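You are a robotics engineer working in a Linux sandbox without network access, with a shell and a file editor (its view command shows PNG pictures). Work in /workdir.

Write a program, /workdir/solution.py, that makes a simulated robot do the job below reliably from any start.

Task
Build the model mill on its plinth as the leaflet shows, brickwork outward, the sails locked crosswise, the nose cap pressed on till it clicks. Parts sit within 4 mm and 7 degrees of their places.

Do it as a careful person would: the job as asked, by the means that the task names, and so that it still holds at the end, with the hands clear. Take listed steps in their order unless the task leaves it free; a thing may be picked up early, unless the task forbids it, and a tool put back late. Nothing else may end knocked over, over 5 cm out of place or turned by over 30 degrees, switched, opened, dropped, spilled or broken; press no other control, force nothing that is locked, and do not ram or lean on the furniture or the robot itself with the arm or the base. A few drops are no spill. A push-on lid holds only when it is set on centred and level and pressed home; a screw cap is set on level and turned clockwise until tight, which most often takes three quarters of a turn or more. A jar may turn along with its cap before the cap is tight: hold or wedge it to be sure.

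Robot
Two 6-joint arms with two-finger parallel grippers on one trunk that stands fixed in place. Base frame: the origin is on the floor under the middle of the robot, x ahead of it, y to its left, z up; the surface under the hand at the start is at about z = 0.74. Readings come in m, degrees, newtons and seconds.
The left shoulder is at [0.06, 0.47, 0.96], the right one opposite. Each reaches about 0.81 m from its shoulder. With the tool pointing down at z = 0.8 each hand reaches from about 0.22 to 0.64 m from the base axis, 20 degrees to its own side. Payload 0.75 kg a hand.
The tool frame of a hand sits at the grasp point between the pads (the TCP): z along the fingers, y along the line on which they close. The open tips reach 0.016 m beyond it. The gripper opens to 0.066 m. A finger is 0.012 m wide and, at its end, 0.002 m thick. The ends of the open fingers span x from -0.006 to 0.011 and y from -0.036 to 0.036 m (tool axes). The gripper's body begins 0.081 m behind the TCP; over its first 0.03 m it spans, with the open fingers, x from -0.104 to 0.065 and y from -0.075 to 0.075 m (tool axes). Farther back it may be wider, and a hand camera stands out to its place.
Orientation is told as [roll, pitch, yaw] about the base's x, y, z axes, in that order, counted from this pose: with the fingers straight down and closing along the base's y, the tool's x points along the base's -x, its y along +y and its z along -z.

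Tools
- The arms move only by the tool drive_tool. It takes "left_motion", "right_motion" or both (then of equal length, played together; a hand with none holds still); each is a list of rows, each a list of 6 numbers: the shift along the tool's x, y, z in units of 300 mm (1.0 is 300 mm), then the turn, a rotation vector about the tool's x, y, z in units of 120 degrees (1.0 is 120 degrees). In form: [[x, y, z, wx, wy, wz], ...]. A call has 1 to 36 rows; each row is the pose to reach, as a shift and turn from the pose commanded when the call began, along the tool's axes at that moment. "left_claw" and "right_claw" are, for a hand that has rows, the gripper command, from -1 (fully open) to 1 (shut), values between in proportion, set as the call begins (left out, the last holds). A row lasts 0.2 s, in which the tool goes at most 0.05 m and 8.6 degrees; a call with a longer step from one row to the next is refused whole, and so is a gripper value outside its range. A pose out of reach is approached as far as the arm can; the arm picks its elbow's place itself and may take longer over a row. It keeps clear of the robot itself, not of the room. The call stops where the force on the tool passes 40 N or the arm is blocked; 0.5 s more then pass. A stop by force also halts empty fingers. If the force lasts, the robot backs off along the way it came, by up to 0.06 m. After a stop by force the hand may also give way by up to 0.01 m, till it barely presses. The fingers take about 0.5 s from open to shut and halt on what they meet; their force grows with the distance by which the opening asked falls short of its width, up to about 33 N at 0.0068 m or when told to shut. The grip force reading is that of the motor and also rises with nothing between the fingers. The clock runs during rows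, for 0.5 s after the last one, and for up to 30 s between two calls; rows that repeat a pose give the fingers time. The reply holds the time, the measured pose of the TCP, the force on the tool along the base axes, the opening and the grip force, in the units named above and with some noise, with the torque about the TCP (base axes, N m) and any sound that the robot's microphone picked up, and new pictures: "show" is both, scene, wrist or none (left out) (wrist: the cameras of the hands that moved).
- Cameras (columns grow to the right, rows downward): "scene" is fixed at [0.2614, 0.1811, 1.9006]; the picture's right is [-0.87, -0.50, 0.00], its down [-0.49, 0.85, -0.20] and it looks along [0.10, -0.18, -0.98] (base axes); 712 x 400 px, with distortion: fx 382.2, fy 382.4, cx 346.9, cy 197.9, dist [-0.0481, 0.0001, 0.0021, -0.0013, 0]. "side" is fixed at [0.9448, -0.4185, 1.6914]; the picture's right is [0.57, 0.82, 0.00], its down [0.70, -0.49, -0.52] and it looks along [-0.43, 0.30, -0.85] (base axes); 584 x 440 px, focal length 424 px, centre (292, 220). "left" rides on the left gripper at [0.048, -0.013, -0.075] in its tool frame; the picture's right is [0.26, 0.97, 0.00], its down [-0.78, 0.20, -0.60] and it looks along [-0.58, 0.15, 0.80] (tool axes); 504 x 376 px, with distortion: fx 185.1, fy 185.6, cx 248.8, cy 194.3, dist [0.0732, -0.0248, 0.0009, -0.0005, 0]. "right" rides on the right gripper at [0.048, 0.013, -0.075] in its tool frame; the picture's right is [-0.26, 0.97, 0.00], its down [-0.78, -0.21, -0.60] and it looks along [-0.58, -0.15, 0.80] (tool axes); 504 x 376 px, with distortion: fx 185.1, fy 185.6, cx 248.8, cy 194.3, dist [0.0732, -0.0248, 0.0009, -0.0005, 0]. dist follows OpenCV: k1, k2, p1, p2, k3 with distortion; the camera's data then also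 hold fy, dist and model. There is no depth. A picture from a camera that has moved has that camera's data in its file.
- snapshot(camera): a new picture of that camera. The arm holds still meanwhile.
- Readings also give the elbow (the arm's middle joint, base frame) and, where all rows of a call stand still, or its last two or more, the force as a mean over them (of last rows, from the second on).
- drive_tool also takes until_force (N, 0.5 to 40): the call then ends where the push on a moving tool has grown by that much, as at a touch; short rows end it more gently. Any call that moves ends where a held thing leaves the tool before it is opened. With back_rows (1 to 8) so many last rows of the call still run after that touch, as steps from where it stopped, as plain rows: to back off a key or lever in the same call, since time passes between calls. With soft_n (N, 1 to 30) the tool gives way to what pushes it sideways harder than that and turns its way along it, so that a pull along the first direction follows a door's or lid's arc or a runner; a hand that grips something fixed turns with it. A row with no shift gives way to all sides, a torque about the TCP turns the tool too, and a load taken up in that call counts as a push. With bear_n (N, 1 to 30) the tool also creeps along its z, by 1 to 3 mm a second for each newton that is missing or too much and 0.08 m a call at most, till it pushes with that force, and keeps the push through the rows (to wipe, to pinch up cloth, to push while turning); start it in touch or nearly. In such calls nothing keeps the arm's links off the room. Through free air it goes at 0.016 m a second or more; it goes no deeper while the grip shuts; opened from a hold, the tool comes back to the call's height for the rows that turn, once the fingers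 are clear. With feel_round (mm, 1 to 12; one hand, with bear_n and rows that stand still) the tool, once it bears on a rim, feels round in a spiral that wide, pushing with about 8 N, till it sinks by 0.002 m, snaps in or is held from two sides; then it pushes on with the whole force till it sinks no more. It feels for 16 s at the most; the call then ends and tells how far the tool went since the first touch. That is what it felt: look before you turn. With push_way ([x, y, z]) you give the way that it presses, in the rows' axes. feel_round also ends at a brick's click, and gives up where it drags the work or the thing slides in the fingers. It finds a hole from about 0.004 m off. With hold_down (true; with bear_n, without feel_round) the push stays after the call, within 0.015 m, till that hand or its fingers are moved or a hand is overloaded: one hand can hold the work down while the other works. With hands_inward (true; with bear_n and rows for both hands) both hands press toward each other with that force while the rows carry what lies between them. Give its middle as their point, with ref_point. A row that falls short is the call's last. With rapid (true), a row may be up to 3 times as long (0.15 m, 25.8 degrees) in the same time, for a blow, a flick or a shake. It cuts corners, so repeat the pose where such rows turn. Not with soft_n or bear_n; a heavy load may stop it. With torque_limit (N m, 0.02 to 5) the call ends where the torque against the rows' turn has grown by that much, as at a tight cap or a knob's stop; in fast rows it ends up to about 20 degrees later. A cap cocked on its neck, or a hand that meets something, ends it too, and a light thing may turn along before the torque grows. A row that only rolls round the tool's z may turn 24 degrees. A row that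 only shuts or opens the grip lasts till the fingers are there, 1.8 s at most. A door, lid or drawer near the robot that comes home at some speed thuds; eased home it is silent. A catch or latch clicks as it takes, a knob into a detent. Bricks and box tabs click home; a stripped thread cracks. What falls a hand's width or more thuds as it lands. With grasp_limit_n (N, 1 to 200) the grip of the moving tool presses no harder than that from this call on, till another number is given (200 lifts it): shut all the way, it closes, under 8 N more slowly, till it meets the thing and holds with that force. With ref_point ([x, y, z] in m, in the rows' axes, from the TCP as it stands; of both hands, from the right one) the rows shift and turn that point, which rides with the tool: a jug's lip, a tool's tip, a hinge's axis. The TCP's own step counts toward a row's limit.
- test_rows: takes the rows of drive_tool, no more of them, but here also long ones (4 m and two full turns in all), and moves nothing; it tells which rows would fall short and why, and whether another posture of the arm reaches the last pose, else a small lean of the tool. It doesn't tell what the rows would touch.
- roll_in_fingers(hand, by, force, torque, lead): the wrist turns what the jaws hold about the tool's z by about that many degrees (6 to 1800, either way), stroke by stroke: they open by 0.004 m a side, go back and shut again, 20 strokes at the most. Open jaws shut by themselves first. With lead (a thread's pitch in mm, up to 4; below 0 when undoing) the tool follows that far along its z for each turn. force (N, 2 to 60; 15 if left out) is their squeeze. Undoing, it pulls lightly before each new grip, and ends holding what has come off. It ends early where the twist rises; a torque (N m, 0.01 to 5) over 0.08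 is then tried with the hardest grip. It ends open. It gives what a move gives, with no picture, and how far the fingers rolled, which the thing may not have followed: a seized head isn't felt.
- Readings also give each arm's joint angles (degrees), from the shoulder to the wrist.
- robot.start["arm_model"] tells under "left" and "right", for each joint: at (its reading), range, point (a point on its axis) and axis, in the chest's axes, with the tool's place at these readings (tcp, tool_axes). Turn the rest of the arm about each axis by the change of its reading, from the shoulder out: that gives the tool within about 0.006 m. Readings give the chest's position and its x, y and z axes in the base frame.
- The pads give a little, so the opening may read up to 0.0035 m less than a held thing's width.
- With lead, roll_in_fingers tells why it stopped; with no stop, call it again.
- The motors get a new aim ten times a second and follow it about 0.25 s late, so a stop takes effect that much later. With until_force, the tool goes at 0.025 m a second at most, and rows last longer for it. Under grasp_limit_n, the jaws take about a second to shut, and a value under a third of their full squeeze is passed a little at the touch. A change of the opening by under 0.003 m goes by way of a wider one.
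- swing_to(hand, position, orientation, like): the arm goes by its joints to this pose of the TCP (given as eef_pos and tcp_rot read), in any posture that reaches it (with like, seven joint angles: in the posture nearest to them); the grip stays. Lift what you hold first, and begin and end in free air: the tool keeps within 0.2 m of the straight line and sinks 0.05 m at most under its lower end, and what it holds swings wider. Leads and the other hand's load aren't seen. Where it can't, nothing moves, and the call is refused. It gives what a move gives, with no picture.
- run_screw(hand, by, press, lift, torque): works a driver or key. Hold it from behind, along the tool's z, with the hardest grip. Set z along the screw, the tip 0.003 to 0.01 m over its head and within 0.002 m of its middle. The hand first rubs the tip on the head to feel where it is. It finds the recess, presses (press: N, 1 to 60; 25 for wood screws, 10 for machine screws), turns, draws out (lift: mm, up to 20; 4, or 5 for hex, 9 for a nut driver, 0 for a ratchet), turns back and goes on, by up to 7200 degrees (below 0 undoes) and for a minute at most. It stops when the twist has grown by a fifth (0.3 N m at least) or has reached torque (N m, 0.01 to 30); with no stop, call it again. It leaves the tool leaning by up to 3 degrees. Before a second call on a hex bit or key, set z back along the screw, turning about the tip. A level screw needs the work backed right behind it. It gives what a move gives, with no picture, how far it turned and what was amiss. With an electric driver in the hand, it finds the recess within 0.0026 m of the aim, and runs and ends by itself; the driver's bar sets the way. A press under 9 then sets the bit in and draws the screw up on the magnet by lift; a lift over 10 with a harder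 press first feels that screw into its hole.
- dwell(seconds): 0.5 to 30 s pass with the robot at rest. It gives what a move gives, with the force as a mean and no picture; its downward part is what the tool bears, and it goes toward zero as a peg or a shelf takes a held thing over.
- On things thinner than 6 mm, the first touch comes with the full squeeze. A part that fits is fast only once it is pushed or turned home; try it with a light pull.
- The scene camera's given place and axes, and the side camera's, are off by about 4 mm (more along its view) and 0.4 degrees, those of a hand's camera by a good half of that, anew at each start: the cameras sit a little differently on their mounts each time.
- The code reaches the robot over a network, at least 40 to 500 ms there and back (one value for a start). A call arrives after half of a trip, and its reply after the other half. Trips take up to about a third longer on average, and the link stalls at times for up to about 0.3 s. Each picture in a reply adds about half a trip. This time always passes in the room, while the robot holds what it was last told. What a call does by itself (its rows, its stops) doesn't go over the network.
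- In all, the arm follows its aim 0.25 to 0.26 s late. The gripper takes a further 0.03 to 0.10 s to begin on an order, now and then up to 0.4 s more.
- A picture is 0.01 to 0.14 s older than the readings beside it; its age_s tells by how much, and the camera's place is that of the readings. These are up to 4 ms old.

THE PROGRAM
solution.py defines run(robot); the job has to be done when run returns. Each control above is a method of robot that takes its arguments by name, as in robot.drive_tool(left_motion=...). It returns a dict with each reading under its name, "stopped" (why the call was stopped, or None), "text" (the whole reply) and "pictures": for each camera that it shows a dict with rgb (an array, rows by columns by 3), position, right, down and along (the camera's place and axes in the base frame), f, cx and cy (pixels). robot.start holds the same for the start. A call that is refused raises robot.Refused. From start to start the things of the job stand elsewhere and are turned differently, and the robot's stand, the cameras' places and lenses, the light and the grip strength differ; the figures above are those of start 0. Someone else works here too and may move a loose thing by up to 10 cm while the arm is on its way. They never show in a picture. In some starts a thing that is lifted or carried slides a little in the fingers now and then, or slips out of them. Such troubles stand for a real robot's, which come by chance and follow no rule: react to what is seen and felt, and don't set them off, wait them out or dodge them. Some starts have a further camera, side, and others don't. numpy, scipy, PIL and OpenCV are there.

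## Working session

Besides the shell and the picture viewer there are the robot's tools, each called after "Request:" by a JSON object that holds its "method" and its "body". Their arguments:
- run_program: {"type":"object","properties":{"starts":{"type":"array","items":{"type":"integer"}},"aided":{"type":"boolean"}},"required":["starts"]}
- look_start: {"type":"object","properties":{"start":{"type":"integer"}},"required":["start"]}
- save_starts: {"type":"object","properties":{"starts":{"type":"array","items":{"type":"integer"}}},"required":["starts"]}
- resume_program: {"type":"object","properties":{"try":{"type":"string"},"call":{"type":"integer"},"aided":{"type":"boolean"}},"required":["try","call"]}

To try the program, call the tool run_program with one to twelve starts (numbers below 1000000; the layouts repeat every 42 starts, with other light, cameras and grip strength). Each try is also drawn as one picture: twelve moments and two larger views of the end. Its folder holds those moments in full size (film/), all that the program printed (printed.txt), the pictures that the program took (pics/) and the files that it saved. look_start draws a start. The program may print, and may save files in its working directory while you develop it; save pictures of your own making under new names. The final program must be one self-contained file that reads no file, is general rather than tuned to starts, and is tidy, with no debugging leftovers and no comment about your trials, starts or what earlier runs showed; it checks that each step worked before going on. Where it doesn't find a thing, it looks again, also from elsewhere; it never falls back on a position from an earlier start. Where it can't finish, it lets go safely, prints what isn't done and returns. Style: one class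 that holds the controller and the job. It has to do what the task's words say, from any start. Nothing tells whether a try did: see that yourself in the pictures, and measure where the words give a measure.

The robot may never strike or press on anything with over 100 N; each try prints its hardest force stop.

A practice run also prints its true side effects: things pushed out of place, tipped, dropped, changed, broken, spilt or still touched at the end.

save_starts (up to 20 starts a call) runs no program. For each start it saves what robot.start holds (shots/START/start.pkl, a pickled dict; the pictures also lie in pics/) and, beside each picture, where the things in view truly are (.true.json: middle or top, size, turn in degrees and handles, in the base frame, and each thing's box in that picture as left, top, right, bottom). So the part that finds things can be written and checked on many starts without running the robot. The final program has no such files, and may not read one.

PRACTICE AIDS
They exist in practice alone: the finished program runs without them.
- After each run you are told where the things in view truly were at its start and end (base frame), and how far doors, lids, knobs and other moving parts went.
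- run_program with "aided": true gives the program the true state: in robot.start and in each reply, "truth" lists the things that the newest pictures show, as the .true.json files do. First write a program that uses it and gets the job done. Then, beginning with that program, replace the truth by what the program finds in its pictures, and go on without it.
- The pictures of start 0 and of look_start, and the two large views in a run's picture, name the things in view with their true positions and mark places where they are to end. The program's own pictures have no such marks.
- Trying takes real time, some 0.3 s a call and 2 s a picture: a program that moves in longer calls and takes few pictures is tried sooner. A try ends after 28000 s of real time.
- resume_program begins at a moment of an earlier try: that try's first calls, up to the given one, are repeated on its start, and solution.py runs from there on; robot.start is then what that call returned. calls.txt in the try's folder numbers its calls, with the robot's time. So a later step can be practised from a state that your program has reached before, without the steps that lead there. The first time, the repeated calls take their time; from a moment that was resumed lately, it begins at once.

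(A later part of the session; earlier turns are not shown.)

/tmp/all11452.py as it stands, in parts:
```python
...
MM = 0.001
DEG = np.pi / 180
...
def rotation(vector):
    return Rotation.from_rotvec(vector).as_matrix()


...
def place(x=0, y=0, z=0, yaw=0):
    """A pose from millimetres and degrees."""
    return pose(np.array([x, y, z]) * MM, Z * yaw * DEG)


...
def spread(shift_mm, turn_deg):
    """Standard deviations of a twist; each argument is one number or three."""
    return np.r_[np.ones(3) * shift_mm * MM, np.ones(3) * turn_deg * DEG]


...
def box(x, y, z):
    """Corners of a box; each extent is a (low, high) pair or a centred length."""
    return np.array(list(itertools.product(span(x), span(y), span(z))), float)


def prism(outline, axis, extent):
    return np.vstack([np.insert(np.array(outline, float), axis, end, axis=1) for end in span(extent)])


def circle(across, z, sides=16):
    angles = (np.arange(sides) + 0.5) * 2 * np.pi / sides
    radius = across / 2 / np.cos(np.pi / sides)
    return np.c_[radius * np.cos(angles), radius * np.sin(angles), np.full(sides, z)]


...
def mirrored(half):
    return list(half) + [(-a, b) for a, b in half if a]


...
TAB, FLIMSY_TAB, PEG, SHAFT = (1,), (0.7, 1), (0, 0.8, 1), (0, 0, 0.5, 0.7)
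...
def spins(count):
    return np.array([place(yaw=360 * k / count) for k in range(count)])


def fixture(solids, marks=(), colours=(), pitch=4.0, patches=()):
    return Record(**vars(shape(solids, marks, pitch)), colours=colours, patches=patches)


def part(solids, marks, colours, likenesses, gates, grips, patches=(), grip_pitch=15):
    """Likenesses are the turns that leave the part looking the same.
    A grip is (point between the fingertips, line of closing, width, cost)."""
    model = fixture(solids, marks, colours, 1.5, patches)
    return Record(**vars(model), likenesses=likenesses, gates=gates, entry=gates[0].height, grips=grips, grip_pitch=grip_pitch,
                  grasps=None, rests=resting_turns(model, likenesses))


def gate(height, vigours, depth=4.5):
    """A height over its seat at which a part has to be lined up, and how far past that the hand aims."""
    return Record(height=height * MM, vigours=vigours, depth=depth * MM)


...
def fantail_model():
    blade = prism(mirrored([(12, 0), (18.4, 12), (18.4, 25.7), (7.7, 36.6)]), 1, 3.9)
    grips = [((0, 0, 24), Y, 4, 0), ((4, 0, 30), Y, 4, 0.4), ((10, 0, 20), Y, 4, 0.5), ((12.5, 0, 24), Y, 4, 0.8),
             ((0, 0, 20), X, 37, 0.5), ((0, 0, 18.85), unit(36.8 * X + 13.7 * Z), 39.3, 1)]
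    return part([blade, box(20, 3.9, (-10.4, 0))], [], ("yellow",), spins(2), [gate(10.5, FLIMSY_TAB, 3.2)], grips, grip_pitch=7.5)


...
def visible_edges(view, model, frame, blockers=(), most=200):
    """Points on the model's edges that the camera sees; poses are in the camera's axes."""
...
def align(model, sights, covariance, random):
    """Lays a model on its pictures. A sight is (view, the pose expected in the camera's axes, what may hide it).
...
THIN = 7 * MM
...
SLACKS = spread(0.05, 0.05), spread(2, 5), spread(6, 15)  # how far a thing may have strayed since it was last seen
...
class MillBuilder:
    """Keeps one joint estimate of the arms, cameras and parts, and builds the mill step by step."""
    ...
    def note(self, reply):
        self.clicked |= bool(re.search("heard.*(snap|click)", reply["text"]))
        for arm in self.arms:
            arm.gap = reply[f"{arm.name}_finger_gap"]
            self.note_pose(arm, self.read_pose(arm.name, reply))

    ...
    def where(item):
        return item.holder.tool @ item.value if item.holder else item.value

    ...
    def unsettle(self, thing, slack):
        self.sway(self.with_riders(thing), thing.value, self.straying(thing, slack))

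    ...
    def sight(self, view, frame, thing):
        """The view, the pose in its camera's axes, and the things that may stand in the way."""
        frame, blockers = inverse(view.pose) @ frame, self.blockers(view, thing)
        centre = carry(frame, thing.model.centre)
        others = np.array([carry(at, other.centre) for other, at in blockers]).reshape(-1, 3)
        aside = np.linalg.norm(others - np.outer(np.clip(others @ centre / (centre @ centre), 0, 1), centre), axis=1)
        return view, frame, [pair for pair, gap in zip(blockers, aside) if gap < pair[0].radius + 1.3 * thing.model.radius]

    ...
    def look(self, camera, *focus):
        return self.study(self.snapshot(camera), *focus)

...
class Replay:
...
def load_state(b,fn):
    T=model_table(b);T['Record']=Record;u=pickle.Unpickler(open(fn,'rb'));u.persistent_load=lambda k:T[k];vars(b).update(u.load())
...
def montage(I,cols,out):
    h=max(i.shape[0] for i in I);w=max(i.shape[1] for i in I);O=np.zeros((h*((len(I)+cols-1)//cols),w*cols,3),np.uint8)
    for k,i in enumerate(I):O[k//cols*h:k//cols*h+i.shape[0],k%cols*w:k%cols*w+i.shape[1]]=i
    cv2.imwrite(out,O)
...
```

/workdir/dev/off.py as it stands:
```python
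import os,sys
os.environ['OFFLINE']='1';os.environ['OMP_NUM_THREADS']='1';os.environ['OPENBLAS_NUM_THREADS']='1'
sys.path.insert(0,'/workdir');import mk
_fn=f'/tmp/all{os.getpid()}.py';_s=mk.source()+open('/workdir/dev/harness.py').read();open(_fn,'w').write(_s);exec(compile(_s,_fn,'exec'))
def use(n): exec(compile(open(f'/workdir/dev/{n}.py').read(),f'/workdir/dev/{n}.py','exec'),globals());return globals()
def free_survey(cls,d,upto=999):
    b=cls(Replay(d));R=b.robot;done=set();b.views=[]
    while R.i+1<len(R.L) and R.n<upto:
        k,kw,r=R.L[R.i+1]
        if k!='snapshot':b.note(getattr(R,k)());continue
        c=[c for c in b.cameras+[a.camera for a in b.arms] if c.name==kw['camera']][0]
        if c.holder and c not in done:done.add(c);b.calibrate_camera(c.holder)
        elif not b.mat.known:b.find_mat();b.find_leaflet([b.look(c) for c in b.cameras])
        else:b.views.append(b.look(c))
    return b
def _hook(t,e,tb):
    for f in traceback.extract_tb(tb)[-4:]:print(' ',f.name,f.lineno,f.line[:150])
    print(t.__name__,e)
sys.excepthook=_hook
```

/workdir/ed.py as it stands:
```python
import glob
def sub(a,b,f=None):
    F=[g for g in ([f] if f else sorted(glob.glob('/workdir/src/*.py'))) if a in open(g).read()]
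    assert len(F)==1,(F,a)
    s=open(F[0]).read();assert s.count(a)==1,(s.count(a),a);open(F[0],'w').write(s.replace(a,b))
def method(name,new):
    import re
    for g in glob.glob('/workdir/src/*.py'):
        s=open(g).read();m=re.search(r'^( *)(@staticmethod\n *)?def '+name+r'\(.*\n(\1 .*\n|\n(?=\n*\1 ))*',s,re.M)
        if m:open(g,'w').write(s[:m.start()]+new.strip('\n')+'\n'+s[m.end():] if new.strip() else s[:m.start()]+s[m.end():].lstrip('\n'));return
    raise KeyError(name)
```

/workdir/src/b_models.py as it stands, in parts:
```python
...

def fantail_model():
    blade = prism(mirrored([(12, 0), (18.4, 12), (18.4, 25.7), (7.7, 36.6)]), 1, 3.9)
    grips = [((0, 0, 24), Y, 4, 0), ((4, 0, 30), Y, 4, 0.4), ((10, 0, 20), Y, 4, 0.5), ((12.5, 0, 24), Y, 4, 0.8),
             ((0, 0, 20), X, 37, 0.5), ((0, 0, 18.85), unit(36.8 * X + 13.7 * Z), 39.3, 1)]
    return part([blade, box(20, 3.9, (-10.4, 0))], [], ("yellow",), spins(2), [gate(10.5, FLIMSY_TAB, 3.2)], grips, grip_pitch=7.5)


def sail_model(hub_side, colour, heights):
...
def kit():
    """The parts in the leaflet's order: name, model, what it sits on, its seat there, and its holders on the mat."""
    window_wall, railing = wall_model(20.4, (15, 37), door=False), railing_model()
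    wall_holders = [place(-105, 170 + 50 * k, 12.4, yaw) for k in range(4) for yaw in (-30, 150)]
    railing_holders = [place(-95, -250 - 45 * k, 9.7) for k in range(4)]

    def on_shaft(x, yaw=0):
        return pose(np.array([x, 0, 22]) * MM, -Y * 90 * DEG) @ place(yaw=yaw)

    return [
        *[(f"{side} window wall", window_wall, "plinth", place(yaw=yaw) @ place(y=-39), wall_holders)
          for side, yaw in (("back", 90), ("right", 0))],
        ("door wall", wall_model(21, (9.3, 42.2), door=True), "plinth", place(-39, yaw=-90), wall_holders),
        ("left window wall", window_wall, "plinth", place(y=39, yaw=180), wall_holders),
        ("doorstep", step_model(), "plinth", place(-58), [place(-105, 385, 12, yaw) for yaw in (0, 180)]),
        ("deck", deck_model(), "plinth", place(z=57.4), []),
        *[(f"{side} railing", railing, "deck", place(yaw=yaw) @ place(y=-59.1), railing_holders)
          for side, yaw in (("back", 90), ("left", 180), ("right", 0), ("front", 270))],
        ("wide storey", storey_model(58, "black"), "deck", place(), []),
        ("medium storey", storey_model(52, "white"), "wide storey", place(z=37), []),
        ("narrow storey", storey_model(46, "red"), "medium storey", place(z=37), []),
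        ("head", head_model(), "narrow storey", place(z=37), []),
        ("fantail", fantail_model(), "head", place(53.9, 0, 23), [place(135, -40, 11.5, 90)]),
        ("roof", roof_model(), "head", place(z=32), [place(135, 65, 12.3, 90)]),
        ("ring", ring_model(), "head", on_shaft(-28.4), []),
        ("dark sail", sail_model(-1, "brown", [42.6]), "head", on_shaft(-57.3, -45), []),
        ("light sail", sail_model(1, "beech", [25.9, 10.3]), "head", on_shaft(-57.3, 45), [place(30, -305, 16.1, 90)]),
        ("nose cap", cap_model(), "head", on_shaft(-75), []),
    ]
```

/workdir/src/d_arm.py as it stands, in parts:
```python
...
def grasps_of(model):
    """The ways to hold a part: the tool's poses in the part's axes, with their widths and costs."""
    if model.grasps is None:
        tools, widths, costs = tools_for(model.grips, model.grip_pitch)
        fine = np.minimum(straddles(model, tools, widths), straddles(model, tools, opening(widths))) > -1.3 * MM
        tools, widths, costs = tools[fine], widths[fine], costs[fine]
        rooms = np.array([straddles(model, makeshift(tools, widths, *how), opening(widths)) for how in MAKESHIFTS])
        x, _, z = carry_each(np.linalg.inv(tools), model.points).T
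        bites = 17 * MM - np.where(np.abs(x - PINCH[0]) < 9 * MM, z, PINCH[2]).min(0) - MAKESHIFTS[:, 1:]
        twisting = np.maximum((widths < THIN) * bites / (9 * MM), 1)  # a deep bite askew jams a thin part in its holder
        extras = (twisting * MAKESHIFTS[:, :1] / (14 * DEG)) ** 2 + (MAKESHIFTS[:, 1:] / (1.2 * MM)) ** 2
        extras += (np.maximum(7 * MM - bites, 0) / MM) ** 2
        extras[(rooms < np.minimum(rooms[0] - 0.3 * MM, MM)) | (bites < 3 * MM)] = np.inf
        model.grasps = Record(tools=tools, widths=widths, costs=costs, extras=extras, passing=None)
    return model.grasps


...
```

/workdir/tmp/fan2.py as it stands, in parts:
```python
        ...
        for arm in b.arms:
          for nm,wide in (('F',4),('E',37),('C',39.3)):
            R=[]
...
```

View /workdir/tmp/a.png

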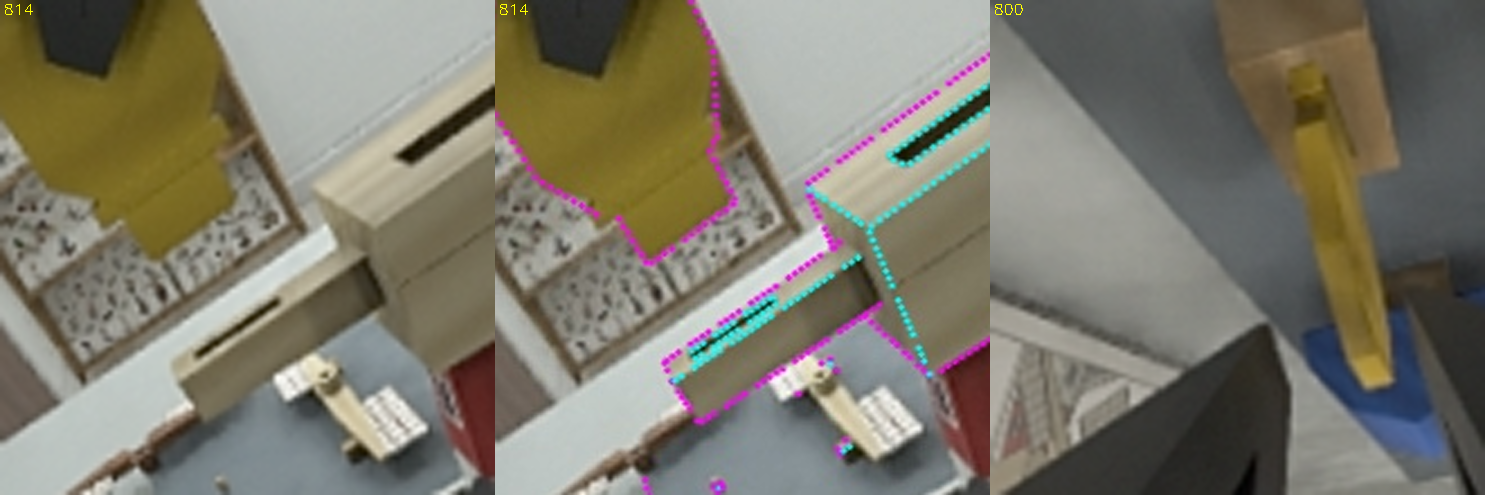

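```bash
cd /workdir && cat dev/harness.py | cut -c1-220; cat src/e_estimate.py
```

```text
import pickle,time,os,sys,gzip,resource,traceback
np.set_printoptions(precision=2,suppress=True,linewidth=170)
cv2.setNumThreads(1)
LOGF=None
def log(*a):
    global LOGF
    if LOGF is None: LOGF=sys.stdout if os.environ.get('OFFLINE') else open('log.txt','w',buffering=1)
    print(*a,file=LOGF)
def mmdeg(t): return (t/spread(1,1)).round(1)
class Rec:
    def __init__(s,r):
        s.r=r;s.start=r.start;s.Refused=r.Refused;s.n=0;s.t=0;s.truth={};s.f=open('calls.pkl','wb');s.save('start',{},r.start)
    def save(s,k,kw,r):
        if isinstance(r,dict):
            s.t=r.get('time',s.t);r=dict(r);r['pictures']={c:{**p,'rgb':cv2.imencode('.png',np.asarray(p['rgb'],np.uint8),[cv2.IMWRITE_PNG_COMPRESSION,1])[1]} for c,p in (r.get('pictures') or {}).items()}
            for l in r.get('text','').split('\n'):
                if any(w in l for w in('sound','click','thud','heard')): log('   SOUND',s.n,l)
        pickle.dump((k,kw,r),s.f);s.f.flush()
    def __getattr__(s,k):
        def call(**kw):
            try:r=getattr(s.r,k)(**kw)
            except s.Refused as e:s.save(k,kw,str(e));log('REFUSED',k,e);raise
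            s.n+=1;s.save(k,kw,r);return r
        return call
def load_calls(d):
    L=[];f=open(d+'/calls.pkl','rb')
    while True:
        try:L.append(pickle.load(f))
        except Exception:return L
def unpack(r): return {**r,'pictures':{c:{**p,'rgb':cv2.imdecode(p['rgb'],1)} for c,p in r['pictures'].items()}}
class Diverged(BaseException):pass
class Replay:
    class Refused(Exception):pass
    def __init__(s,d,n=0):
        s.L=[c for c in load_calls(d)];s.start=unpack(s.L[0][2]);s.n=n;s.t=0
        s.i=[i for i,c in enumerate(s.L) if isinstance(c[2],dict)][n]
    def __getattr__(s,k):
        def call(**kw):
            s.i+=1
            if s.i>=len(s.L):raise Diverged('end')
            k0,kw0,r=s.L[s.i]
            if k0!=k or kw0.get('camera')!=kw.get('camera'):raise Diverged(f'call {s.n+1}: {k} {kw.get("camera")} vs {k0} {kw0.get("camera")}')
            if isinstance(r,str):raise s.Refused(r)
            s.n+=1;s.t=r.get('time',s.t);return unpack(r)
        return call
class Pk(pickle.Pickler):
    def persistent_id(s,o):
        if o is Record:return 'Record'
        if isinstance(o,Record) and id(o) in s.models:return s.models[id(o)]
def model_table(b):
    T={t.name:t.model for t in(b.mat,b.plinth,b.leaflet)};T.update({s.name:s.model for s in b.steps});T.update(f0=b.fingers[0],f1=b.fingers[1]);return T
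def save_state(b,fn,**more):
    with open(fn,'wb') as f:
        p=Pk(f,2);p.models={id(m):n for n,m in model_table(b).items()};p.dump({**{k:v for k,v in vars(b).items() if k not in('robot','steps','views')},**more})
def load_state(b,fn):
    T=model_table(b);T['Record']=Record;u=pickle.Unpickler(open(fn,'rb'));u.persistent_load=lambda k:T[k];vars(b).update(u.load())
def slim(v): return Record(**{**vars(v),'image':None,'distances':None,'tints':{}})
def overlay(b,v,sc=2,only=None,crop=None):
    o=cv2.resize((255*(v.rgb[...,::-1]/255)**.75).astype(np.uint8),None,fx=sc,fy=sc,interpolation=cv2.INTER_CUBIC)
    for t in b.things() if only is None else only:
        _,f,bl=b.sight(v,b.where(t),t);e=visible_edges(v,t.model,f,bl,2000)
        for p,ol in zip(e.pixels,e.outline):cv2.circle(o,tuple(np.rint(((p+.5)*sc-.5)*16).astype(int).tolist()),12,(255,0,255) if ol else (255,255,0),-1,cv2.LINE_AA,4)
    if crop is not None:
        c=project(v,carry(inverse(v.pose),crop[0]));w,h=crop[1:];x,y=np.clip(c-[w,h],0,v.size-[2*w,2*h]);o=o[int(y*sc):int(y*sc)+int(2*h*sc),int(x*sc):int(x*sc)+int(2*w*sc)]
    return o
def montage(I,cols,out):
    h=max(i.shape[0] for i in I);w=max(i.shape[1] for i in I);O=np.zeros((h*((len(I)+cols-1)//cols),w*cols,3),np.uint8)
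    for k,i in enumerate(I):O[k//cols*h:k//cols*h+i.shape[0],k%cols*w:k%cols*w+i.shape[1]]=i
    cv2.imwrite(out,O)
def short(t): return ''.join(w[:4] for w in t.name.replace('window ','').split())
# ---------------------------------------------------------------- the controller and the job

SURE, DOUBTFUL = 0.5, 0.3  # shares of a thing's edges that a picture has to bear out
HOVER = 15 * MM  # how far before its first gate a part is brought
THROUGH = 3.5 * MM  # how far past a gate a part has to be seen
SLACKS = spread(0.05, 0.05), spread(2, 5), spread(6, 15)  # how far a thing may have strayed since it was last seen
SLACKS_IN_PLACE = SLACKS[0], spread(2, 2)  # the same for a part of the mill
SLIDING = np.array([1, 0.15, 1, 0.2, 1, 0.2])  # how freely a held thing shifts along, and turns about, the tool's axes
THREADED = np.array([0.1, 0.1, 1, 0.3, 0.3, 1])  # the same for a thing on the shaft, in its own axes


class Trouble(Exception):
    """A step did not work."""


class MillBuilder:
    """Keeps one joint estimate of the arms, cameras and parts, and builds the mill step by step."""

    def __init__(self, robot):
        self.robot = robot
        self.random = np.random.default_rng(0)
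        self.unknowns, self.covariance = [], np.zeros((0, 0))
        self.fingers = [fixture(*finger_outline(side)) for side in (1, -1)]
        self.cameras = [self.new_camera(name, camera_pose(picture), spread(8, 0.5))
                        for name, picture in robot.start["pictures"].items() if name not in ("left", "right")]
        self.arms = [self.new_arm("left", 1), self.new_arm("right", -1)]
        self.steps = [Record(name=name, model=model, base=base, seat=seat, holders=holders)
                      for name, model, base, seat, holders in kit()]
        self.mat, self.plinth = self.new_thing("mat", mat_model()), self.new_thing("plinth", plinth_model())
        self.leaflet, self.jaws = self.new_thing("leaflet", leaflet_model()), self.new_thing("jaws", jaws_model())
        self.parts = [self.new_thing(step.name, step.model, step.holders) for step in self.steps]
        for step, thing in zip(self.steps, self.parts):
            thing.moves_left = 3 * (step.base != "plinth" and len(step.holders) < 4)
        self.built = {"plinth": self.plinth}
        self.room, self.failures, self.clicked = [], 0, False
        self.note(robot.start)

    # ------------------------------------------------------------ the estimate

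    def unknown(self, value, deviations, **more):
        """Adds six numbers to the estimate: a vector, or the twist of a pose."""
        count = len(self.covariance)
        self.covariance = np.pad(self.covariance, (0, 6))
        self.covariance[count:, count:] = np.diag(np.square(deviations))
        self.unknowns.append(Record(value=value, rows=slice(count, count + 6), **more))
        return self.unknowns[-1]

    def new_camera(self, name, frame, deviations, holder=None):
        return self.unknown(frame, deviations, name=name, holder=holder, mat_colour=np.array([84.0, 90.0, 92.0]))

    def new_thing(self, name, model, holders=()):
        return self.unknown(np.eye(4), spread(0, 0), name=name, model=model, holders=holders, holder=None,
                            known=False, doubts=0, false_spots=[], base=None, freedom=1)

    def new_arm(self, name, side):
        shoulder = np.array([0.06, 0.47 * side, 0.96])
        arm = Record(name=name, side=side, shoulder=shoulder, joints=np.zeros(6), bias=np.zeros(6),
                   load=None, width=0.0, wear=0, lost_aim=True, way_back=None,
                   commanded=self.read_pose(name, self.robot.start), home=np.array([-25 * side, -27, 122, 0, 75, 0]) * DEG,
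                   base=self.unknown(pose(shoulder), spread(np.array([10, 10, 6]), 0.6)),
                   offsets=self.unknown(np.zeros(6), JOINT_ERRORS),
                   flex=self.unknown(np.zeros(6), np.array([0, 0.1, 0.15, 0.5, 0.5, 0]) * DEG),
                   play=self.unknown(np.zeros(6), PLAY))
        lens = inverse(arm.commanded) @ camera_pose(self.robot.start["pictures"][name])
        arm.camera = self.new_camera(name, lens, spread(np.array([1.4, 1.4, 2.8]), 0.3), arm)
        return arm

    @staticmethod
    def read_pose(name, reply):
        turn = Rotation.from_euler("xyz", reply[f"{name}_tcp_rot"], degrees=True).as_matrix()
        return pose(reply[f"{name}_eef_pos"], turn @ POINTING_DOWN)

    def note(self, reply):
        self.clicked |= bool(re.search("heard.*(snap|click)", reply["text"]))
        for arm in self.arms:
            arm.gap = reply[f"{arm.name}_finger_gap"]
            self.note_pose(arm, self.read_pose(arm.name, reply))

    def note_pose(self, arm, reading):
        """Takes a new reading; the play in the joints changes the more, the farther they have turned."""
        joints = joints_for(arm.shoulder, reading)
        keep = 0.98 * np.exp(-np.abs(joints - arm.joints).max() / (10 * DEG))
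        arm.reading, arm.joints, arm.torques = reading, joints, weight_torques(joint_frames(arm.shoulder, joints))
        arm.play.value = arm.play.value * keep
        self.covariance[arm.play.rows] *= keep
        self.covariance[:, arm.play.rows] *= keep
        self.loosen(arm.play, PLAY * np.sqrt(1 - keep ** 2))
        self.loosen(arm.offsets, np.array([0.02, 0.02, 0.03, 0.06, 0.06, 0.08]) * DEG * (1 - keep))
        self.loosen(arm.base, spread(0.2, 0.01) * (1 - keep))
        self.update_tool(arm)

    def update_tool(self, arm):
        arm.error = arm.offsets.value + arm.flex.value * arm.torques
        frames = joint_frames(0, arm.joints + arm.error)
        arm.tool = nudged(arm.base.value @ frames[-1], arm.play.value)
        arm.rates = np.zeros((6, len(self.covariance)))
        arm.rates[:, arm.offsets.rows] = tool_rates(frames)
        arm.rates[:, arm.flex.rows] = tool_rates(frames) * arm.torques
        arm.rates[:, arm.base.rows] = adjoint(inverse(frames[-1]))
        arm.rates[:, arm.play.rows] = np.eye(6)

    @staticmethod
    def where(item):
        return item.holder.tool @ item.value if item.holder else item.value

    def middle(self, thing):
        return carry(self.where(thing), thing.model.centre)

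    def rates(self, item):
        """The item's twist in the room for a change of each estimated number."""
        rates = adjoint(inverse(item.value)) @ item.holder.rates if item.holder else np.zeros((6, len(self.covariance)))
        rates[:, item.rows] += np.eye(6)
        return rates

    def loosen(self, item, deviations):
        """Admits that the item may have changed by so much."""
        self.covariance[item.rows, item.rows] += np.diag(np.square(deviations))

    @staticmethod
    def straying(thing, slack):
        """Six twists by which a thing may have strayed about its middle, or slid in the fingers."""
        if thing.holder:
            return adjoint(inverse(thing.value) @ pose(PINCH)) * slack * SLIDING
        return adjoint(pose(thing.model.centre)) * slack * thing.freedom

    def sway(self, items, frame, twists):
        """Admits that the items may have moved as one, by twists in the axes of the frame."""
        factor = np.zeros((len(self.covariance), 6))
        for item in items:
            factor[item.rows] = adjoint(inverse(item.value) @ frame) @ twists
        self.covariance += factor @ factor.T

    def with_riders(self, thing):
        return [thing] + [rider for part in self.parts if part.base is thing for rider in self.with_riders(part)]

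    def unsettle(self, thing, slack):
        self.sway(self.with_riders(thing), thing.value, self.straying(thing, slack))

    def unsettle_mat(self, millimetres):
        """The mat anchors the estimate, so if it was dragged, it is the robot and the cameras that moved."""
        twists = np.diag(spread(X + Y, 0.15 * Z)) * millimetres
        self.sway([arm.base for arm in self.arms] + self.cameras, self.mat.value, twists)

    def redefine(self, thing, value, rates):
        thing.value = value
        self.covariance[thing.rows] = rates @ self.covariance
        self.covariance[:, thing.rows] = self.covariance @ rates.T

    def put(self, thing, frame, deviations):
        """Starts the estimate of a thing afresh."""
        thing.holder, thing.known, thing.doubts, thing.freedom = None, True, 0, 1
        self.redefine(thing, frame, 0 * self.rates(thing))
        self.unsettle(thing, deviations)

    def hand_to(self, thing, arm):
        """From now on the thing goes with that hand, or with none."""
        frame, rates = self.where(thing), self.rates(thing)
        if arm:
            frame = inverse(arm.tool) @ frame
            rates -= adjoint(inverse(frame)) @ arm.rates
            arm.load, arm.wear = thing, 0
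        if thing.holder:
            thing.holder.load = None
        thing.holder = arm
        self.redefine(thing, frame, rates)

    def things(self):
        return [thing for thing in (self.plinth, self.mat, self.leaflet, *self.parts) if thing.known]

    def other(self, arm):
        return self.arms[arm is self.arms[0]]

    # ------------------------------------------------------------ looking

    def snapshot(self, camera):
        view = view_of(self.robot.snapshot(camera=camera.name)["pictures"][camera.name], camera.mat_colour)
        view.camera, view.pose, view.scores = camera, self.where(camera), {}
        view.reading = camera.holder and camera.holder.reading
        back = inverse(view.pose)
        view.fingers = [(finger, back @ arm.tool @ pose(Y * side * arm.gap / 2))
                        for arm in self.arms for finger, side in zip(self.fingers, (1, -1))]
        balls = np.vstack([self.arm_balls(arm, arm.joints, arm.gap) for arm in self.arms if arm is not camera.holder])
        view.arms = np.c_[carry(back, balls[:, :3]), balls[:, 3] - 4 * MM][balls[:, 3] > 30 * MM]
        if self.mat.known:
            spots = carry(back @ self.mat.value, np.c_[self.random.uniform(-MAT_HALF, MAT_HALF, (300, 2)), np.zeros(300)])
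            spots = spots[in_sight(view, spots, self.blockers(view, self.mat))]
            if len(spots) > 40:
                view.mat_colour = camera.mat_colour = np.median(look_up(view, view.rgb, project(view, spots)), 0)
        return view

    def blockers(self, view, but):
        back = inverse(view.pose)
        return [(thing.model, back @ self.where(thing)) for thing in self.things() if thing is not but]

    def sight(self, view, frame, thing):
        """The view, the pose in its camera's axes, and the things that may stand in the way."""
        frame, blockers = inverse(view.pose) @ frame, self.blockers(view, thing)
        centre = carry(frame, thing.model.centre)
        others = np.array([carry(at, other.centre) for other, at in blockers]).reshape(-1, 3)
        aside = np.linalg.norm(others - np.outer(np.clip(others @ centre / (centre @ centre), 0, 1), centre), axis=1)
        return view, frame, [pair for pair, gap in zip(blockers, aside) if gap < pair[0].radius + 1.3 * thing.model.radius]

    def track(self, view, thing, slacks=SLACKS[:1], needed=SURE):
        """Corrects the estimate by what the picture shows of one thing, if it bears the thing out.
        The farther the thing would have to have leapt, the better the match has to be."""
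        sight = self.sight(view, self.where(thing), thing)
        rates = self.rates(thing) - adjoint(inverse(sight[1])) @ self.rates(view.camera)
        sizes, eye = thing.model.high - thing.model.low, unit(inverse(sight[1])[:3, 3] - thing.model.centre)
        edge_on = sizes.min() < 0.15 * sizes.max() and abs(eye[sizes.argmin()]) < 0.3
        best = None
        for slack in slacks:
            strays = self.straying(thing, slack)
            expected = rates @ self.covariance @ rates.T + strays @ strays.T
            fit = align(thing.model, [sight], expected, self.random)
            leap = np.linalg.norm(carry(fit.move, thing.model.corners) - thing.model.corners, axis=1).max()
            if not best or fit.score > best.score + 0.06 + min(leap, 5 * slack[0], 18 * MM) / (100 * MM):
                best = Record(**vars(fit), slack=slack, expected=expected)
            if best.score > SURE + 0.25 * (not edge_on) or best.length < 50:
                break
        if best.score > needed:
            self.unsettle(thing, best.slack * (thing is not self.mat))
            prior = np.linalg.inv(best.expected)
            gain = self.covariance @ rates.T @ prior
            change = gain @ twist_between(np.eye(4), best.move)
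            self.covariance -= gain @ (best.expected - np.linalg.inv(prior + best.information)) @ gain.T
            self.covariance = (self.covariance + self.covariance.T) / 2
            for item in self.unknowns:
                item.value = (nudged if item.value.ndim == 2 else np.add)(item.value, change[item.rows])
            for arm in self.arms:
                self.update_tool(arm)
            view.pose = self.where(view.camera)
        return best

    def look(self, camera, *focus):
        return self.study(self.snapshot(camera), *focus)

    def study(self, view, *focus, most=6):
        """Tracks the things in focus, and the largest of the others; if none of them match, the arm is doubted."""
        def prominence(thing):
            skin = carry(inverse(view.pose) @ self.where(thing), thing.model.skin)
            nearness = np.mean(in_picture(view, project(view, skin)) / np.linalg.norm(skin, axis=1))
            return thing.model.radius * view.focal[0] * nearness

        sizes = {thing: prominence(thing) for thing in self.things() if thing not in (self.leaflet, *focus) and not thing.holder}
        others = [thing for thing in sizes if sizes[thing] > 3]
        others.sort(key=lambda thing: -sizes[thing] * (1 + 9 * (thing is self.plinth)))
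        for thing in others[:most] + list(focus):
            slacks = SLACKS_IN_PLACE if thing in self.built.values() and thing.freedom is not THREADED else SLACKS
            slacks = slacks if thing.holder in (None, view.camera.holder) else slacks[:2]
            fit = self.track(view, thing, slacks if thing in focus else slacks[:1])
            if fit.score > SURE:
                thing.doubts = 0
            elif fit.score < DOUBTFUL and fit.length > 50:
                thing.doubts += 1
            if fit.length > 30:
                view.scores[thing] = fit.score
        if view.camera.holder and len(view.scores) > 1 and max(view.scores.values()) < SURE:
            self.loosen(view.camera.holder.base, spread(2, 0.2))
            self.loosen(view.camera.holder.offsets, JOINT_ERRORS / 4)
        return view

    def study_again(self, views, *focus):
        """Goes over earlier pictures with what has become known since."""
        for view in views:
            arm = view.camera.holder
            if arm:
                reading = arm.reading
                self.note_pose(arm, view.reading)
            view.pose = self.where(view.camera)
            self.study(view, *focus, most=0 if focus else 9)
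            if arm:
                self.note_pose(arm, reading)

    def calibrate_camera(self, arm):
        """Finds how the camera sits on the hand from the open fingers in its picture."""
        view = self.snapshot(arm.camera)
        view.fingers = []
        self.put(self.jaws, np.eye(4), spread(0, 0))
        self.jaws.holder = arm
        self.unsettle(self.jaws, spread(0.15, 0.5) / SLIDING)
        return self.track(view, self.jaws, needed=DOUBTFUL).score > DOUBTFUL
```

```bash
cd /workdir && grep -n "def align" -A48 src/c_pictures.py; grep -h "fit fantail" runs/022*/log.txt | cut -c1-40 | tr '\n' ';'; grep -l "fit fantail" runs/022*/log.txt | tr '\n' ' '
```

```text
170:def align(model, sights, covariance, random):
171-    """Lays a model on its pictures. A sight is (view, the pose expected in the camera's axes, what may hide it).
172-    Gives the model's move, what the pictures tell about it, and the share of its edges that they bear out."""
173-    def edges_after(move, most):
174-        return [visible_edges(view, model, frame @ move, blockers, most) for view, frame, blockers in sights]
175-
176-    fit = Record(move=np.eye(4), information=np.zeros((6, 6)), score=0.0, length=0.0)
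177-    edges = edges_after(fit.move, 220)
178-    if sum(len(seen.points) for seen in edges) < 10:
179-        return fit
180-    rates = np.vstack([edge_rates(view, seen, frame) for (view, frame, _), seen in zip(sights, edges)])
181-    blur = np.sqrt(np.mean(np.sum(rates @ covariance * rates, 1)))
182-    widths = (1.6, 1.0, 0.7, 0.7)
183-    if blur > 1.5:
184-        fit.move = rough_move(model, sights, edges_after(fit.move, 130), covariance * 1.5, blur, random)
185-        widths = (3.0, 2.2, 2.0) + widths
186-    prior = np.linalg.inv(covariance)
187-    for width in widths:
188-        if blur > 1.5 and width in (3.0, 1.6):
189-            edges = edges_after(fit.move, 220)
190-        information, pull, borne, total = np.zeros((6, 6)), np.zeros(6), 0.0, 1e-9
191-        for (view, frame, _), seen in zip(sights, edges):
192-            if len(seen.points):
193-                seen.pixels = project(view, carry(frame @ fit.move, seen.points))
194-                offsets, quality = find_edges(view, seen, int(2 * width + 2), tint_of(view, model.colours))
195-                shares = quality * np.exp(-0.5 * (offsets / width) ** 2)
196-                borne, total = borne + shares.max(1) ** 0.7 @ seen.weight, total + seen.weight.sum()
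197-                shares *= (seen.weight * min(1, 30 / len(shares)) / (shares.sum(1) + 0.15) / 0.6 ** 2)[:, None]
198-                rates = edge_rates(view, seen, frame @ fit.move)
199-                information += rates.T * shares.sum(1) @ rates
200-                pull += rates.T @ np.sum(shares * offsets, 1)
201-        step = np.linalg.solve(prior + information, pull - prior @ twist_between(np.eye(4), fit.move))
202-        fit = Record(move=nudged(fit.move, step), information=information, score=borne / total,
203-                     length=sum(seen.length for seen in edges))
204-    return fit
205-
206-
207-def paint_match(model, sights):
208-    """How well (0 to 1) the model's painted patches show their colours, going by the worst group of them."""
209-    matches = []
210-    for group in model.patches:
211-        found = []
212-        for (points, normal, colours, wanted), (view, frame, blockers) in itertools.product(group, sights):
213-            spots = carry(frame, points * MM)
214-            seen = in_sight(view, spots, blockers) & (unit(spots) @ frame[:3, :3] @ normal < -0.25)
215-            found += list(1 - np.abs(wanted - look_up(view, tint_of(view, colours), project(view, spots[seen])) / 255))
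216-        matches += [min(np.mean(found) / 0.55, 1)] if len(found) > 3 else []
217-    return min(matches, default=1.0)
[757 t1457 c163]  fit fantail right [57.;[809 t1263 c119]  fit fantail right [58.;[839 t1645 c199]  fit fantail right [54.;[737 t1294 c160]  fit fantail right [55.;[800 t1589 c163]  fit fantail left [-45.;[777 t1334 c166]  fit fantail left [-18.;[731 t1139 c143]  fit fantail right [59.;[730 t1286 c194]  fit fantail right [57.;[889 t1400 c165]  fit fantail right [59.;[757 t1407 c171]  fit fantail right [56.;runs/022_start100/log.txt runs/022_start101/log.txt runs/022_start104/log.txt runs/022_start107/log.txt runs/022_start117/log.txt runs/022_start88/log.txt runs/022_start89/log.txt runs/022_start92/log.txt runs/022_start93/log.txt runs/022_start99/log.txt 
```

```bash
cd /workdir && cat > tmp/fandim.py <<'E'
import sys;sys.path.insert(0,'/workdir/dev')
from off import *
from scipy.optimize import minimize
S=[]
for s,n in ((100,757),(101,809),(107,737),(89,731),(92,730),(93,889),(99,757),(104,839),(117,800)):
    d=f'runs/022_start{s}';b=MillBuilder(Replay(d,n));load_state(b,f'{d}/state{n:04d}.pkl');R=b.robot;t=b.arms[0].load or b.arms[1].load
    while 1:
        k,kw,r=R.L[R.i+1]
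        if k!='snapshot':b.note(getattr(R,k)());continue
        c=[a.camera for a in b.arms if a.name==kw['camera']][0];b.unsettle(t,SLACKS[1]/2);v=b.look(c,b.built['head'],t)
        if c.holder is not t.holder:S.append(b.sight(v,b.where(t),t));print(s,v.scores[t],np.linalg.norm(S[-1][1][:3,3]));break
    del R.L
def M(p):
    a,h,z1,z2,w,top,tw,td,bw=p
    return fixture([prism(mirrored([(bw,0),(w,z1),(w,z2),(tw,top)]),1,3.9),box(2*a,3.9,(0,h)),box(20,3.9,(-td,0))],[],('yellow',),.7)
rng=np.random.default_rng(0);C=np.diag(spread(.4,.7)**2)
def sc(p,upd=0):
    m=M(p);o=[]
    for i,s in enumerate(S):
        f=align(m,[s],C,rng);o.append(f.score)
        if upd:S[i]=(s[0],s[1]@f.move,s[2])
    return np.mean(o)
p=np.array([14,4,10.6,25.8,18.4,36.6,7.6,10.4,7.6])
for it,stp in enumerate((1,.6,.4,.3,.2)):
    b0=sc(p,1)
    for k in range(len(p)):
        for sg in (1,-1):
            q=p.copy();q[k]+=sg*stp;s=sc(q)
            if s>b0:b0,p=s,q;break
    print(b0,p)
I=[]
for v,f,bl in S[:8]:
    o=cv2.resize((255*(v.rgb[...,::-1]/255)**.75).astype(np.uint8),None,fx=4,fy=4,interpolation=cv2.INTER_CUBIC);e=visible_edges(v,M(p),f,bl,2000)
    for q in e.pixels[::2]:cv2.circle(o,tuple(np.rint(((q+.5)*4-.5)*16).astype(int).tolist()),12,(255,0,255),-1,cv2.LINE_AA,4)
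    x,y=(e.pixels.mean(0)*4-180).clip(0).astype(int);I.append(o[y:y+360,x:x+360])
montage(I,4,'tmp/a.png')
E
python3 tmp/fandim.py
```

```text
100 0.7680890042483609 0.20047223123152144
101 0.7104376149580266 0.17439017850516222
107 0.7430445712499599 0.17165083093556538
89 0.7408720974716722 0.17882477390235468
92 0.7026164572433544 0.17001683973899281
93 0.7262877132077933 0.17099800349405606
99 0.7104658035714132 0.1725098919327896
104 0.7367878800882951 0.1728187573664693
117 0.8054106159113538 0.1798942079064263
0.7907999812248144 [14.   5.  10.6 25.8 18.4 36.6  7.6  9.4  7.6]
0.8016299823056333 [14.   5.6 11.2 26.4 18.4 36.6  7.6  9.4  7.6]
0.8050421110744811 [13.6  6.  11.6 26.4 18.4 36.6  8.   9.4  8. ]
0.8076798828847106 [13.6  5.7 11.3 26.4 18.4 36.9  8.   9.4  7.7]
0.8116805817438579 [13.8  5.7 11.3 26.2 18.4 36.9  8.   9.4  7.7]
```

View /workdir/tmp/a.png

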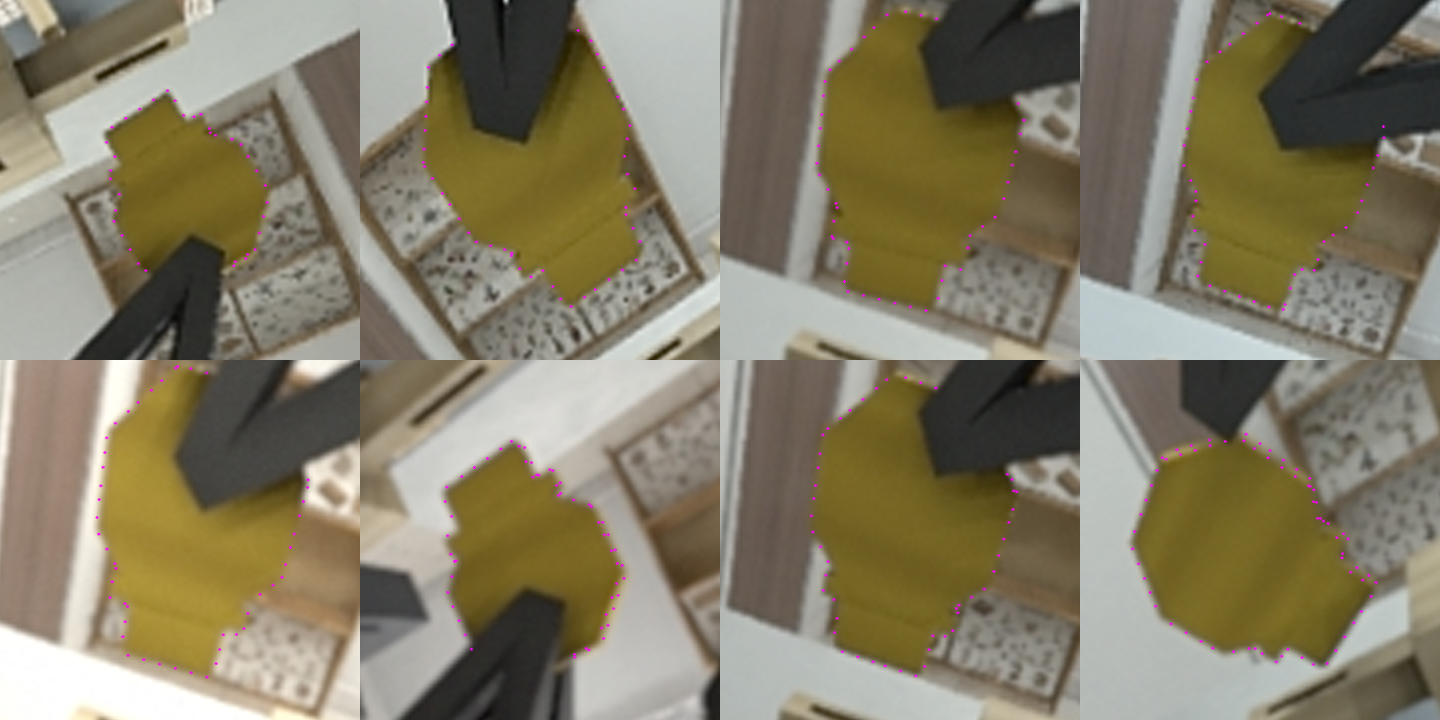

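```bash
cd /workdir && python3 - <<'E'
from ed import *
method("fantail_model",'''def fantail_model():
    wheel = prism(mirrored([(7.7, 0.1), (18.4, 11), (18.4, 26.2), (7.7, 36.9)]), 1, 3.9)
    grips = [((0, 0, 24), Y, 4, 0), ((4, 0, 30), Y, 4, 0.4), ((10, 0, 20), Y, 4, 0.5), ((0, 0, 19), X, 37, 0.5)]
    grips += [((0, 0, 18.5), rotation(Y * tilt * DEG) @ X, 39.7, tilt / 25) for tilt in (23, 33)]
    solids = [wheel, box(27.8, 3.9, (0, 5.8)), box(20, 3.9, (-9.5, 0))]
    return part(solids, [], ("yellow",), spins(2), [gate(10, FLIMSY_TAB, 3.2)], grips, grip_pitch=7.5)
''')
sub("place(135, -40, 11.5, 90)","place(135, -40, 11.2, 90)")
sub("twisting = np.maximum((widths < THIN) * bites / (9 * MM), 1)  # a deep bite askew jams a thin part in its holder","twisting = 1 + (widths < THIN) * np.maximum(bites / (9 * MM), 1.2)  # a thin part held askew jams in its holder")
E
sed -i "s/('C',39.3)/('C',39.7)/" tmp/fan2.py; python3 tmp/fan2.py sv22 sv27 sv28 sv30 sv37 sv40 sv110 sv104 sv113 sv117 sv49 sv55 sv56 sv74 sv0 sv2 sv10 sv12 sv45 sv100 | cut -c1-250 | grep -v "late  $"
```

```text
sv22 [0.525  0.0032]
   early rF 20.7(s27 l0 r1.0 p0.7 a39 x19.3) rE 10.8(s27 l0 r6.6 p4.3 a45 x3.7) rC 5.0(s0 l0 r3.6 p2.2 a47 x0.0) rC 5.7(s9 l0 r4.4 p3.5 a47 x0.4)
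   late  rF 35.8(s27 l4 r3.2 p0.6 a27 x32.1)
sv27 [0.5202 0.099 ]
   early lF 20.6(s-27 l0 r0.4 p0.2 a45 x19.7) lE 8.3(s27 l0 r4.1 p1.4 a45 x3.7) lC 4.1(s0 l0 r2.8 p0.7 a47 x0.0) lC 5.1(s9 l0 r3.8 p1.5 a47 x0.4)
sv28 [ 0.5201 -0.0001]
   early rF 20.4(s27 l0 r0.7 p0.4 a39 x19.3) rE 8.9(s27 l0 r4.7 p2.5 a45 x3.7) rC 4.3(s0 l0 r2.9 p1.4 a47 x0.0) rC 4.8(s9 l0 r3.4 p2.4 a47 x0.4)
   late  rF 35.6(s27 l4 r3.1 p0.3 a27 x32.1)
sv30 [0.5211 0.0054]
   early rF 13.4(s18 l0 r3.5 p3.1 a35 x9.5) rE 8.7(s-27 l0 r4.5 p1.9 a45 x3.7) rC 2.7(s0 l0 r1.4 p0.9 a47 x0.0) rC 3.1(s9 l0 r1.8 p0.9 a47 x0.4)
   late  rF 14.0(s18 l0 r4.1 p3.1 a35 x9.5) rC 21.9(s-9 l4 r6.1 p2.9 a43 x14.5)
sv37 [ 0.5314 -0.0015]
   early rF 21.4(s27 l0 r1.8 p1.5 a39 x19.3) rE 21.7(s-18 l4 r5.5 p2.4 a35 x15.7) rC 8.2(s0 l2 r4.1 p3.0 a46 x2.8) rC 9.1(s-9 l2 r5.0 p1.6 a41 x3.2)
   late  rF 36.2(s27 l4 r3.6 p1.2 a26 x32.1)
sv40 [ 0.524  -0.0013]
   early rF 20.6(s27 l0 r1.0 p0.7 a39 x19.3) rE 9.8(s27 l0 r5.6 p3.7 a45 x3.7) rC 4.9(s0 l0 r3.6 p2.1 a46 x0.0) rC 5.6(s9 l0 r4.2 p3.3 a46 x0.4)
   late  rF 35.7(s27 l4 r3.1 p0.6 a26 x32.1)
sv110 [ 0.5256 -0.0148]
   early rF 25.4(s27 l0 r3.6 p2.4 a33 x21.5) rE 11.0(s-27 l2 r4.0 p3.4 a39 x6.5) rC 7.9(s0 l2 r3.8 p1.9 a42 x2.8) rC 9.3(s-9 l2 r5.2 p2.8 a42 x3.2)
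   late  rF 37.2(s27 l4 r4.7 p2.0 a27 x32.1)
sv104 [0.5124 0.0016]
   early rF 20.4(s27 l0 r0.7 p0.4 a40 x19.3) rE 9.1(s27 l0 r4.9 p2.8 a46 x3.7) rC 4.5(s0 l0 r3.1 p1.7 a47 x0.0) rC 5.0(s9 l0 r3.7 p2.7 a47 x0.4)
   late  rF 35.8(s27 l4 r3.2 p0.4 a27 x32.1)
sv113 [ 0.5201 -0.0141]
   early rF 15.7(s-18 l2 r4.5 p3.2 a36 x10.8) rE 8.6(s-27 l0 r4.4 p2.3 a45 x3.7) rC 3.0(s0 l0 r1.7 p1.4 a47 x0.0) rC 3.5(s9 l0 r2.1 p1.3 a47 x0.4)
   late  rF 15.7(s-18 l2 r4.6 p3.2 a36 x10.8)
sv117 [0.5233 0.0985]
   early lF 21.5(s-27 l0 r1.8 p1.1 a39 x19.3) lE 46.5(s18 l0 r44.3 p2.4 a36 x1.7) lC 6.4(s0 l0 r5.1 p2.7 a47 x0.0) lC 8.3(s0 l2 r4.2 p3.6 a47 x2.8)
sv49 [ 0.5306 -0.0208]
   early rF 20.8(s27 l0 r1.1 p0.5 a39 x19.3) rE 8.5(s27 l0 r4.3 p2.1 a45 x3.7) rC 3.6(s0 l0 r2.3 p1.9 a47 x0.0) rC 4.0(s9 l0 r2.7 p1.8 a47 x0.4)
   late  rF 26.1(s18 l4 r3.6 p3.0 a36 x22.1)
sv55 [ 0.5189 -0.0031]
   early rF 14.6(s18 l2 r3.4 p3.0 a35 x10.8) rE 9.4(s-27 l0 r5.2 p2.2 a45 x3.7) rC 3.1(s0 l0 r1.8 p1.2 a47 x0.0) rC 3.5(s9 l0 r2.2 p1.1 a47 x0.4)
   late  rF 15.0(s18 l2 r3.8 p3.0 a35 x10.8)
sv56 [0.5168 0.0899]
   early lF 16.5(s18 l2 r5.4 p3.1 a42 x10.8) lE 8.0(s27 l0 r3.8 p1.2 a45 x3.7) lC 3.1(s0 l0 r1.8 p0.6 a47 x0.0) lC 5.0(s9 l0 r3.6 p1.2 a47 x0.4)
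sv74 [ 0.5241 -0.0092]
   early rF 21.1(s27 l0 r1.4 p1.1 a39 x19.3) rE 22.9(s27 l4 r4.6 p3.7 a45 x17.8) rC 6.0(s0 l0 r4.7 p3.2 a47 x0.0) rC 7.7(s0 l2 r3.6 p2.4 a47 x2.8)
   late  rF 36.1(s27 l4 r3.5 p0.9 a27 x32.1)
sv0 [ 0.528  -0.0034]
   early rF 21.7(s27 l0 r2.0 p1.7 a39 x19.3) rE 14.0(s-36 l0 r6.9 p3.9 a35 x6.6) rC 8.0(s0 l2 r3.9 p1.1 a42 x2.8) rC 8.3(s-9 l2 r4.2 p1.5 a41 x3.2)
   late  rF 36.4(s27 l4 r3.8 p1.3 a27 x32.1)
sv2 [0.5357 0.0058]
   early rF 20.4(s27 l0 r0.8 p0.5 a39 x19.3) rE 9.0(s27 l0 r4.8 p2.5 a45 x3.7) rC 4.4(s0 l0 r3.0 p1.5 a47 x0.0) rC 4.8(s9 l0 r3.5 p2.5 a47 x0.4)
   late  rF 35.7(s27 l4 r3.1 p0.5 a27 x32.1)
sv10 [ 0.5288 -0.0008]
   early rF 20.3(s27 l0 r0.7 p0.4 a39 x19.3) rE 9.8(s27 l0 r5.6 p2.7 a45 x3.7) rC 3.7(s0 l0 r2.4 p1.1 a47 x0.0) rC 4.3(s9 l0 r3.0 p1.9 a47 x0.4)
   late  rF 29.8(s27 l0 r4.2 p0.9 a26 x25.1)
sv12 [0.5221 0.0089]
   early rF 22.4(s27 l0 r2.7 p2.5 a39 x19.3) rE 21.5(s-18 l4 r5.3 p2.6 a35 x15.7) rC 8.5(s0 l2 r4.4 p1.6 a42 x2.8) rC 9.1(s-9 l2 r5.0 p2.3 a41 x3.2)
   late  rF 37.1(s27 l4 r4.5 p1.7 a26 x32.1)
sv45 [0.474  0.0502]
   early lF 9.9(s-18 l0 r0.9 p0.6 a42 x8.6) lE 8.3(s27 l0 r4.1 p0.7 a45 x3.7) lC 2.6(s0 l0 r1.3 p0.1 a46 x0.0) lC 2.8(s9 l0 r1.5 p0.4 a46 x0.4) rF 10.2(s-18 l0 r1.2 p0.9 a43 x8.6) rE 8.0(s27 l0 r3.7 p1.0 a45 x3.7) rC 2.2(s0 l0 r0.9 p0.5 a47 x0.0) rC 
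   late  rF 11.0(s-18 l0 r2.0 p0.9 a43 x8.6) rC 22.8(s-18 l4 r6.2 p1.9 a44 x15.7) rC 37.4(s-9 l4 r21.6 p0.8 a43 x14.5)
sv100 [ 0.4685 -0.0042]
   early lF 35.7(s-27 l4 r3.2 p2.5 a39 x32.1) rF 4.0(s9 l0 r1.2 p0.8 a37 x2.4) rE 2.9(s18 l0 r0.8 p0.0 a56 x1.7) rC 1.1(s0 l0 r0.2 p0.0 a53 x0.0) rC 2.0(s9 l0 r0.2 p0.0 a54 x0.4)
   late  rF 4.0(s9 l0 r1.2 p0.8 a37 x2.4) rE 56.2(s-36 l4 r35.1 p0.2 a49 x20.7) rC 4.1(s0 l0 r2.8 p0.6 a55 x0.0) rC 5.4(s9 l0 r4.1 p1.5 a55 x0.4)
```

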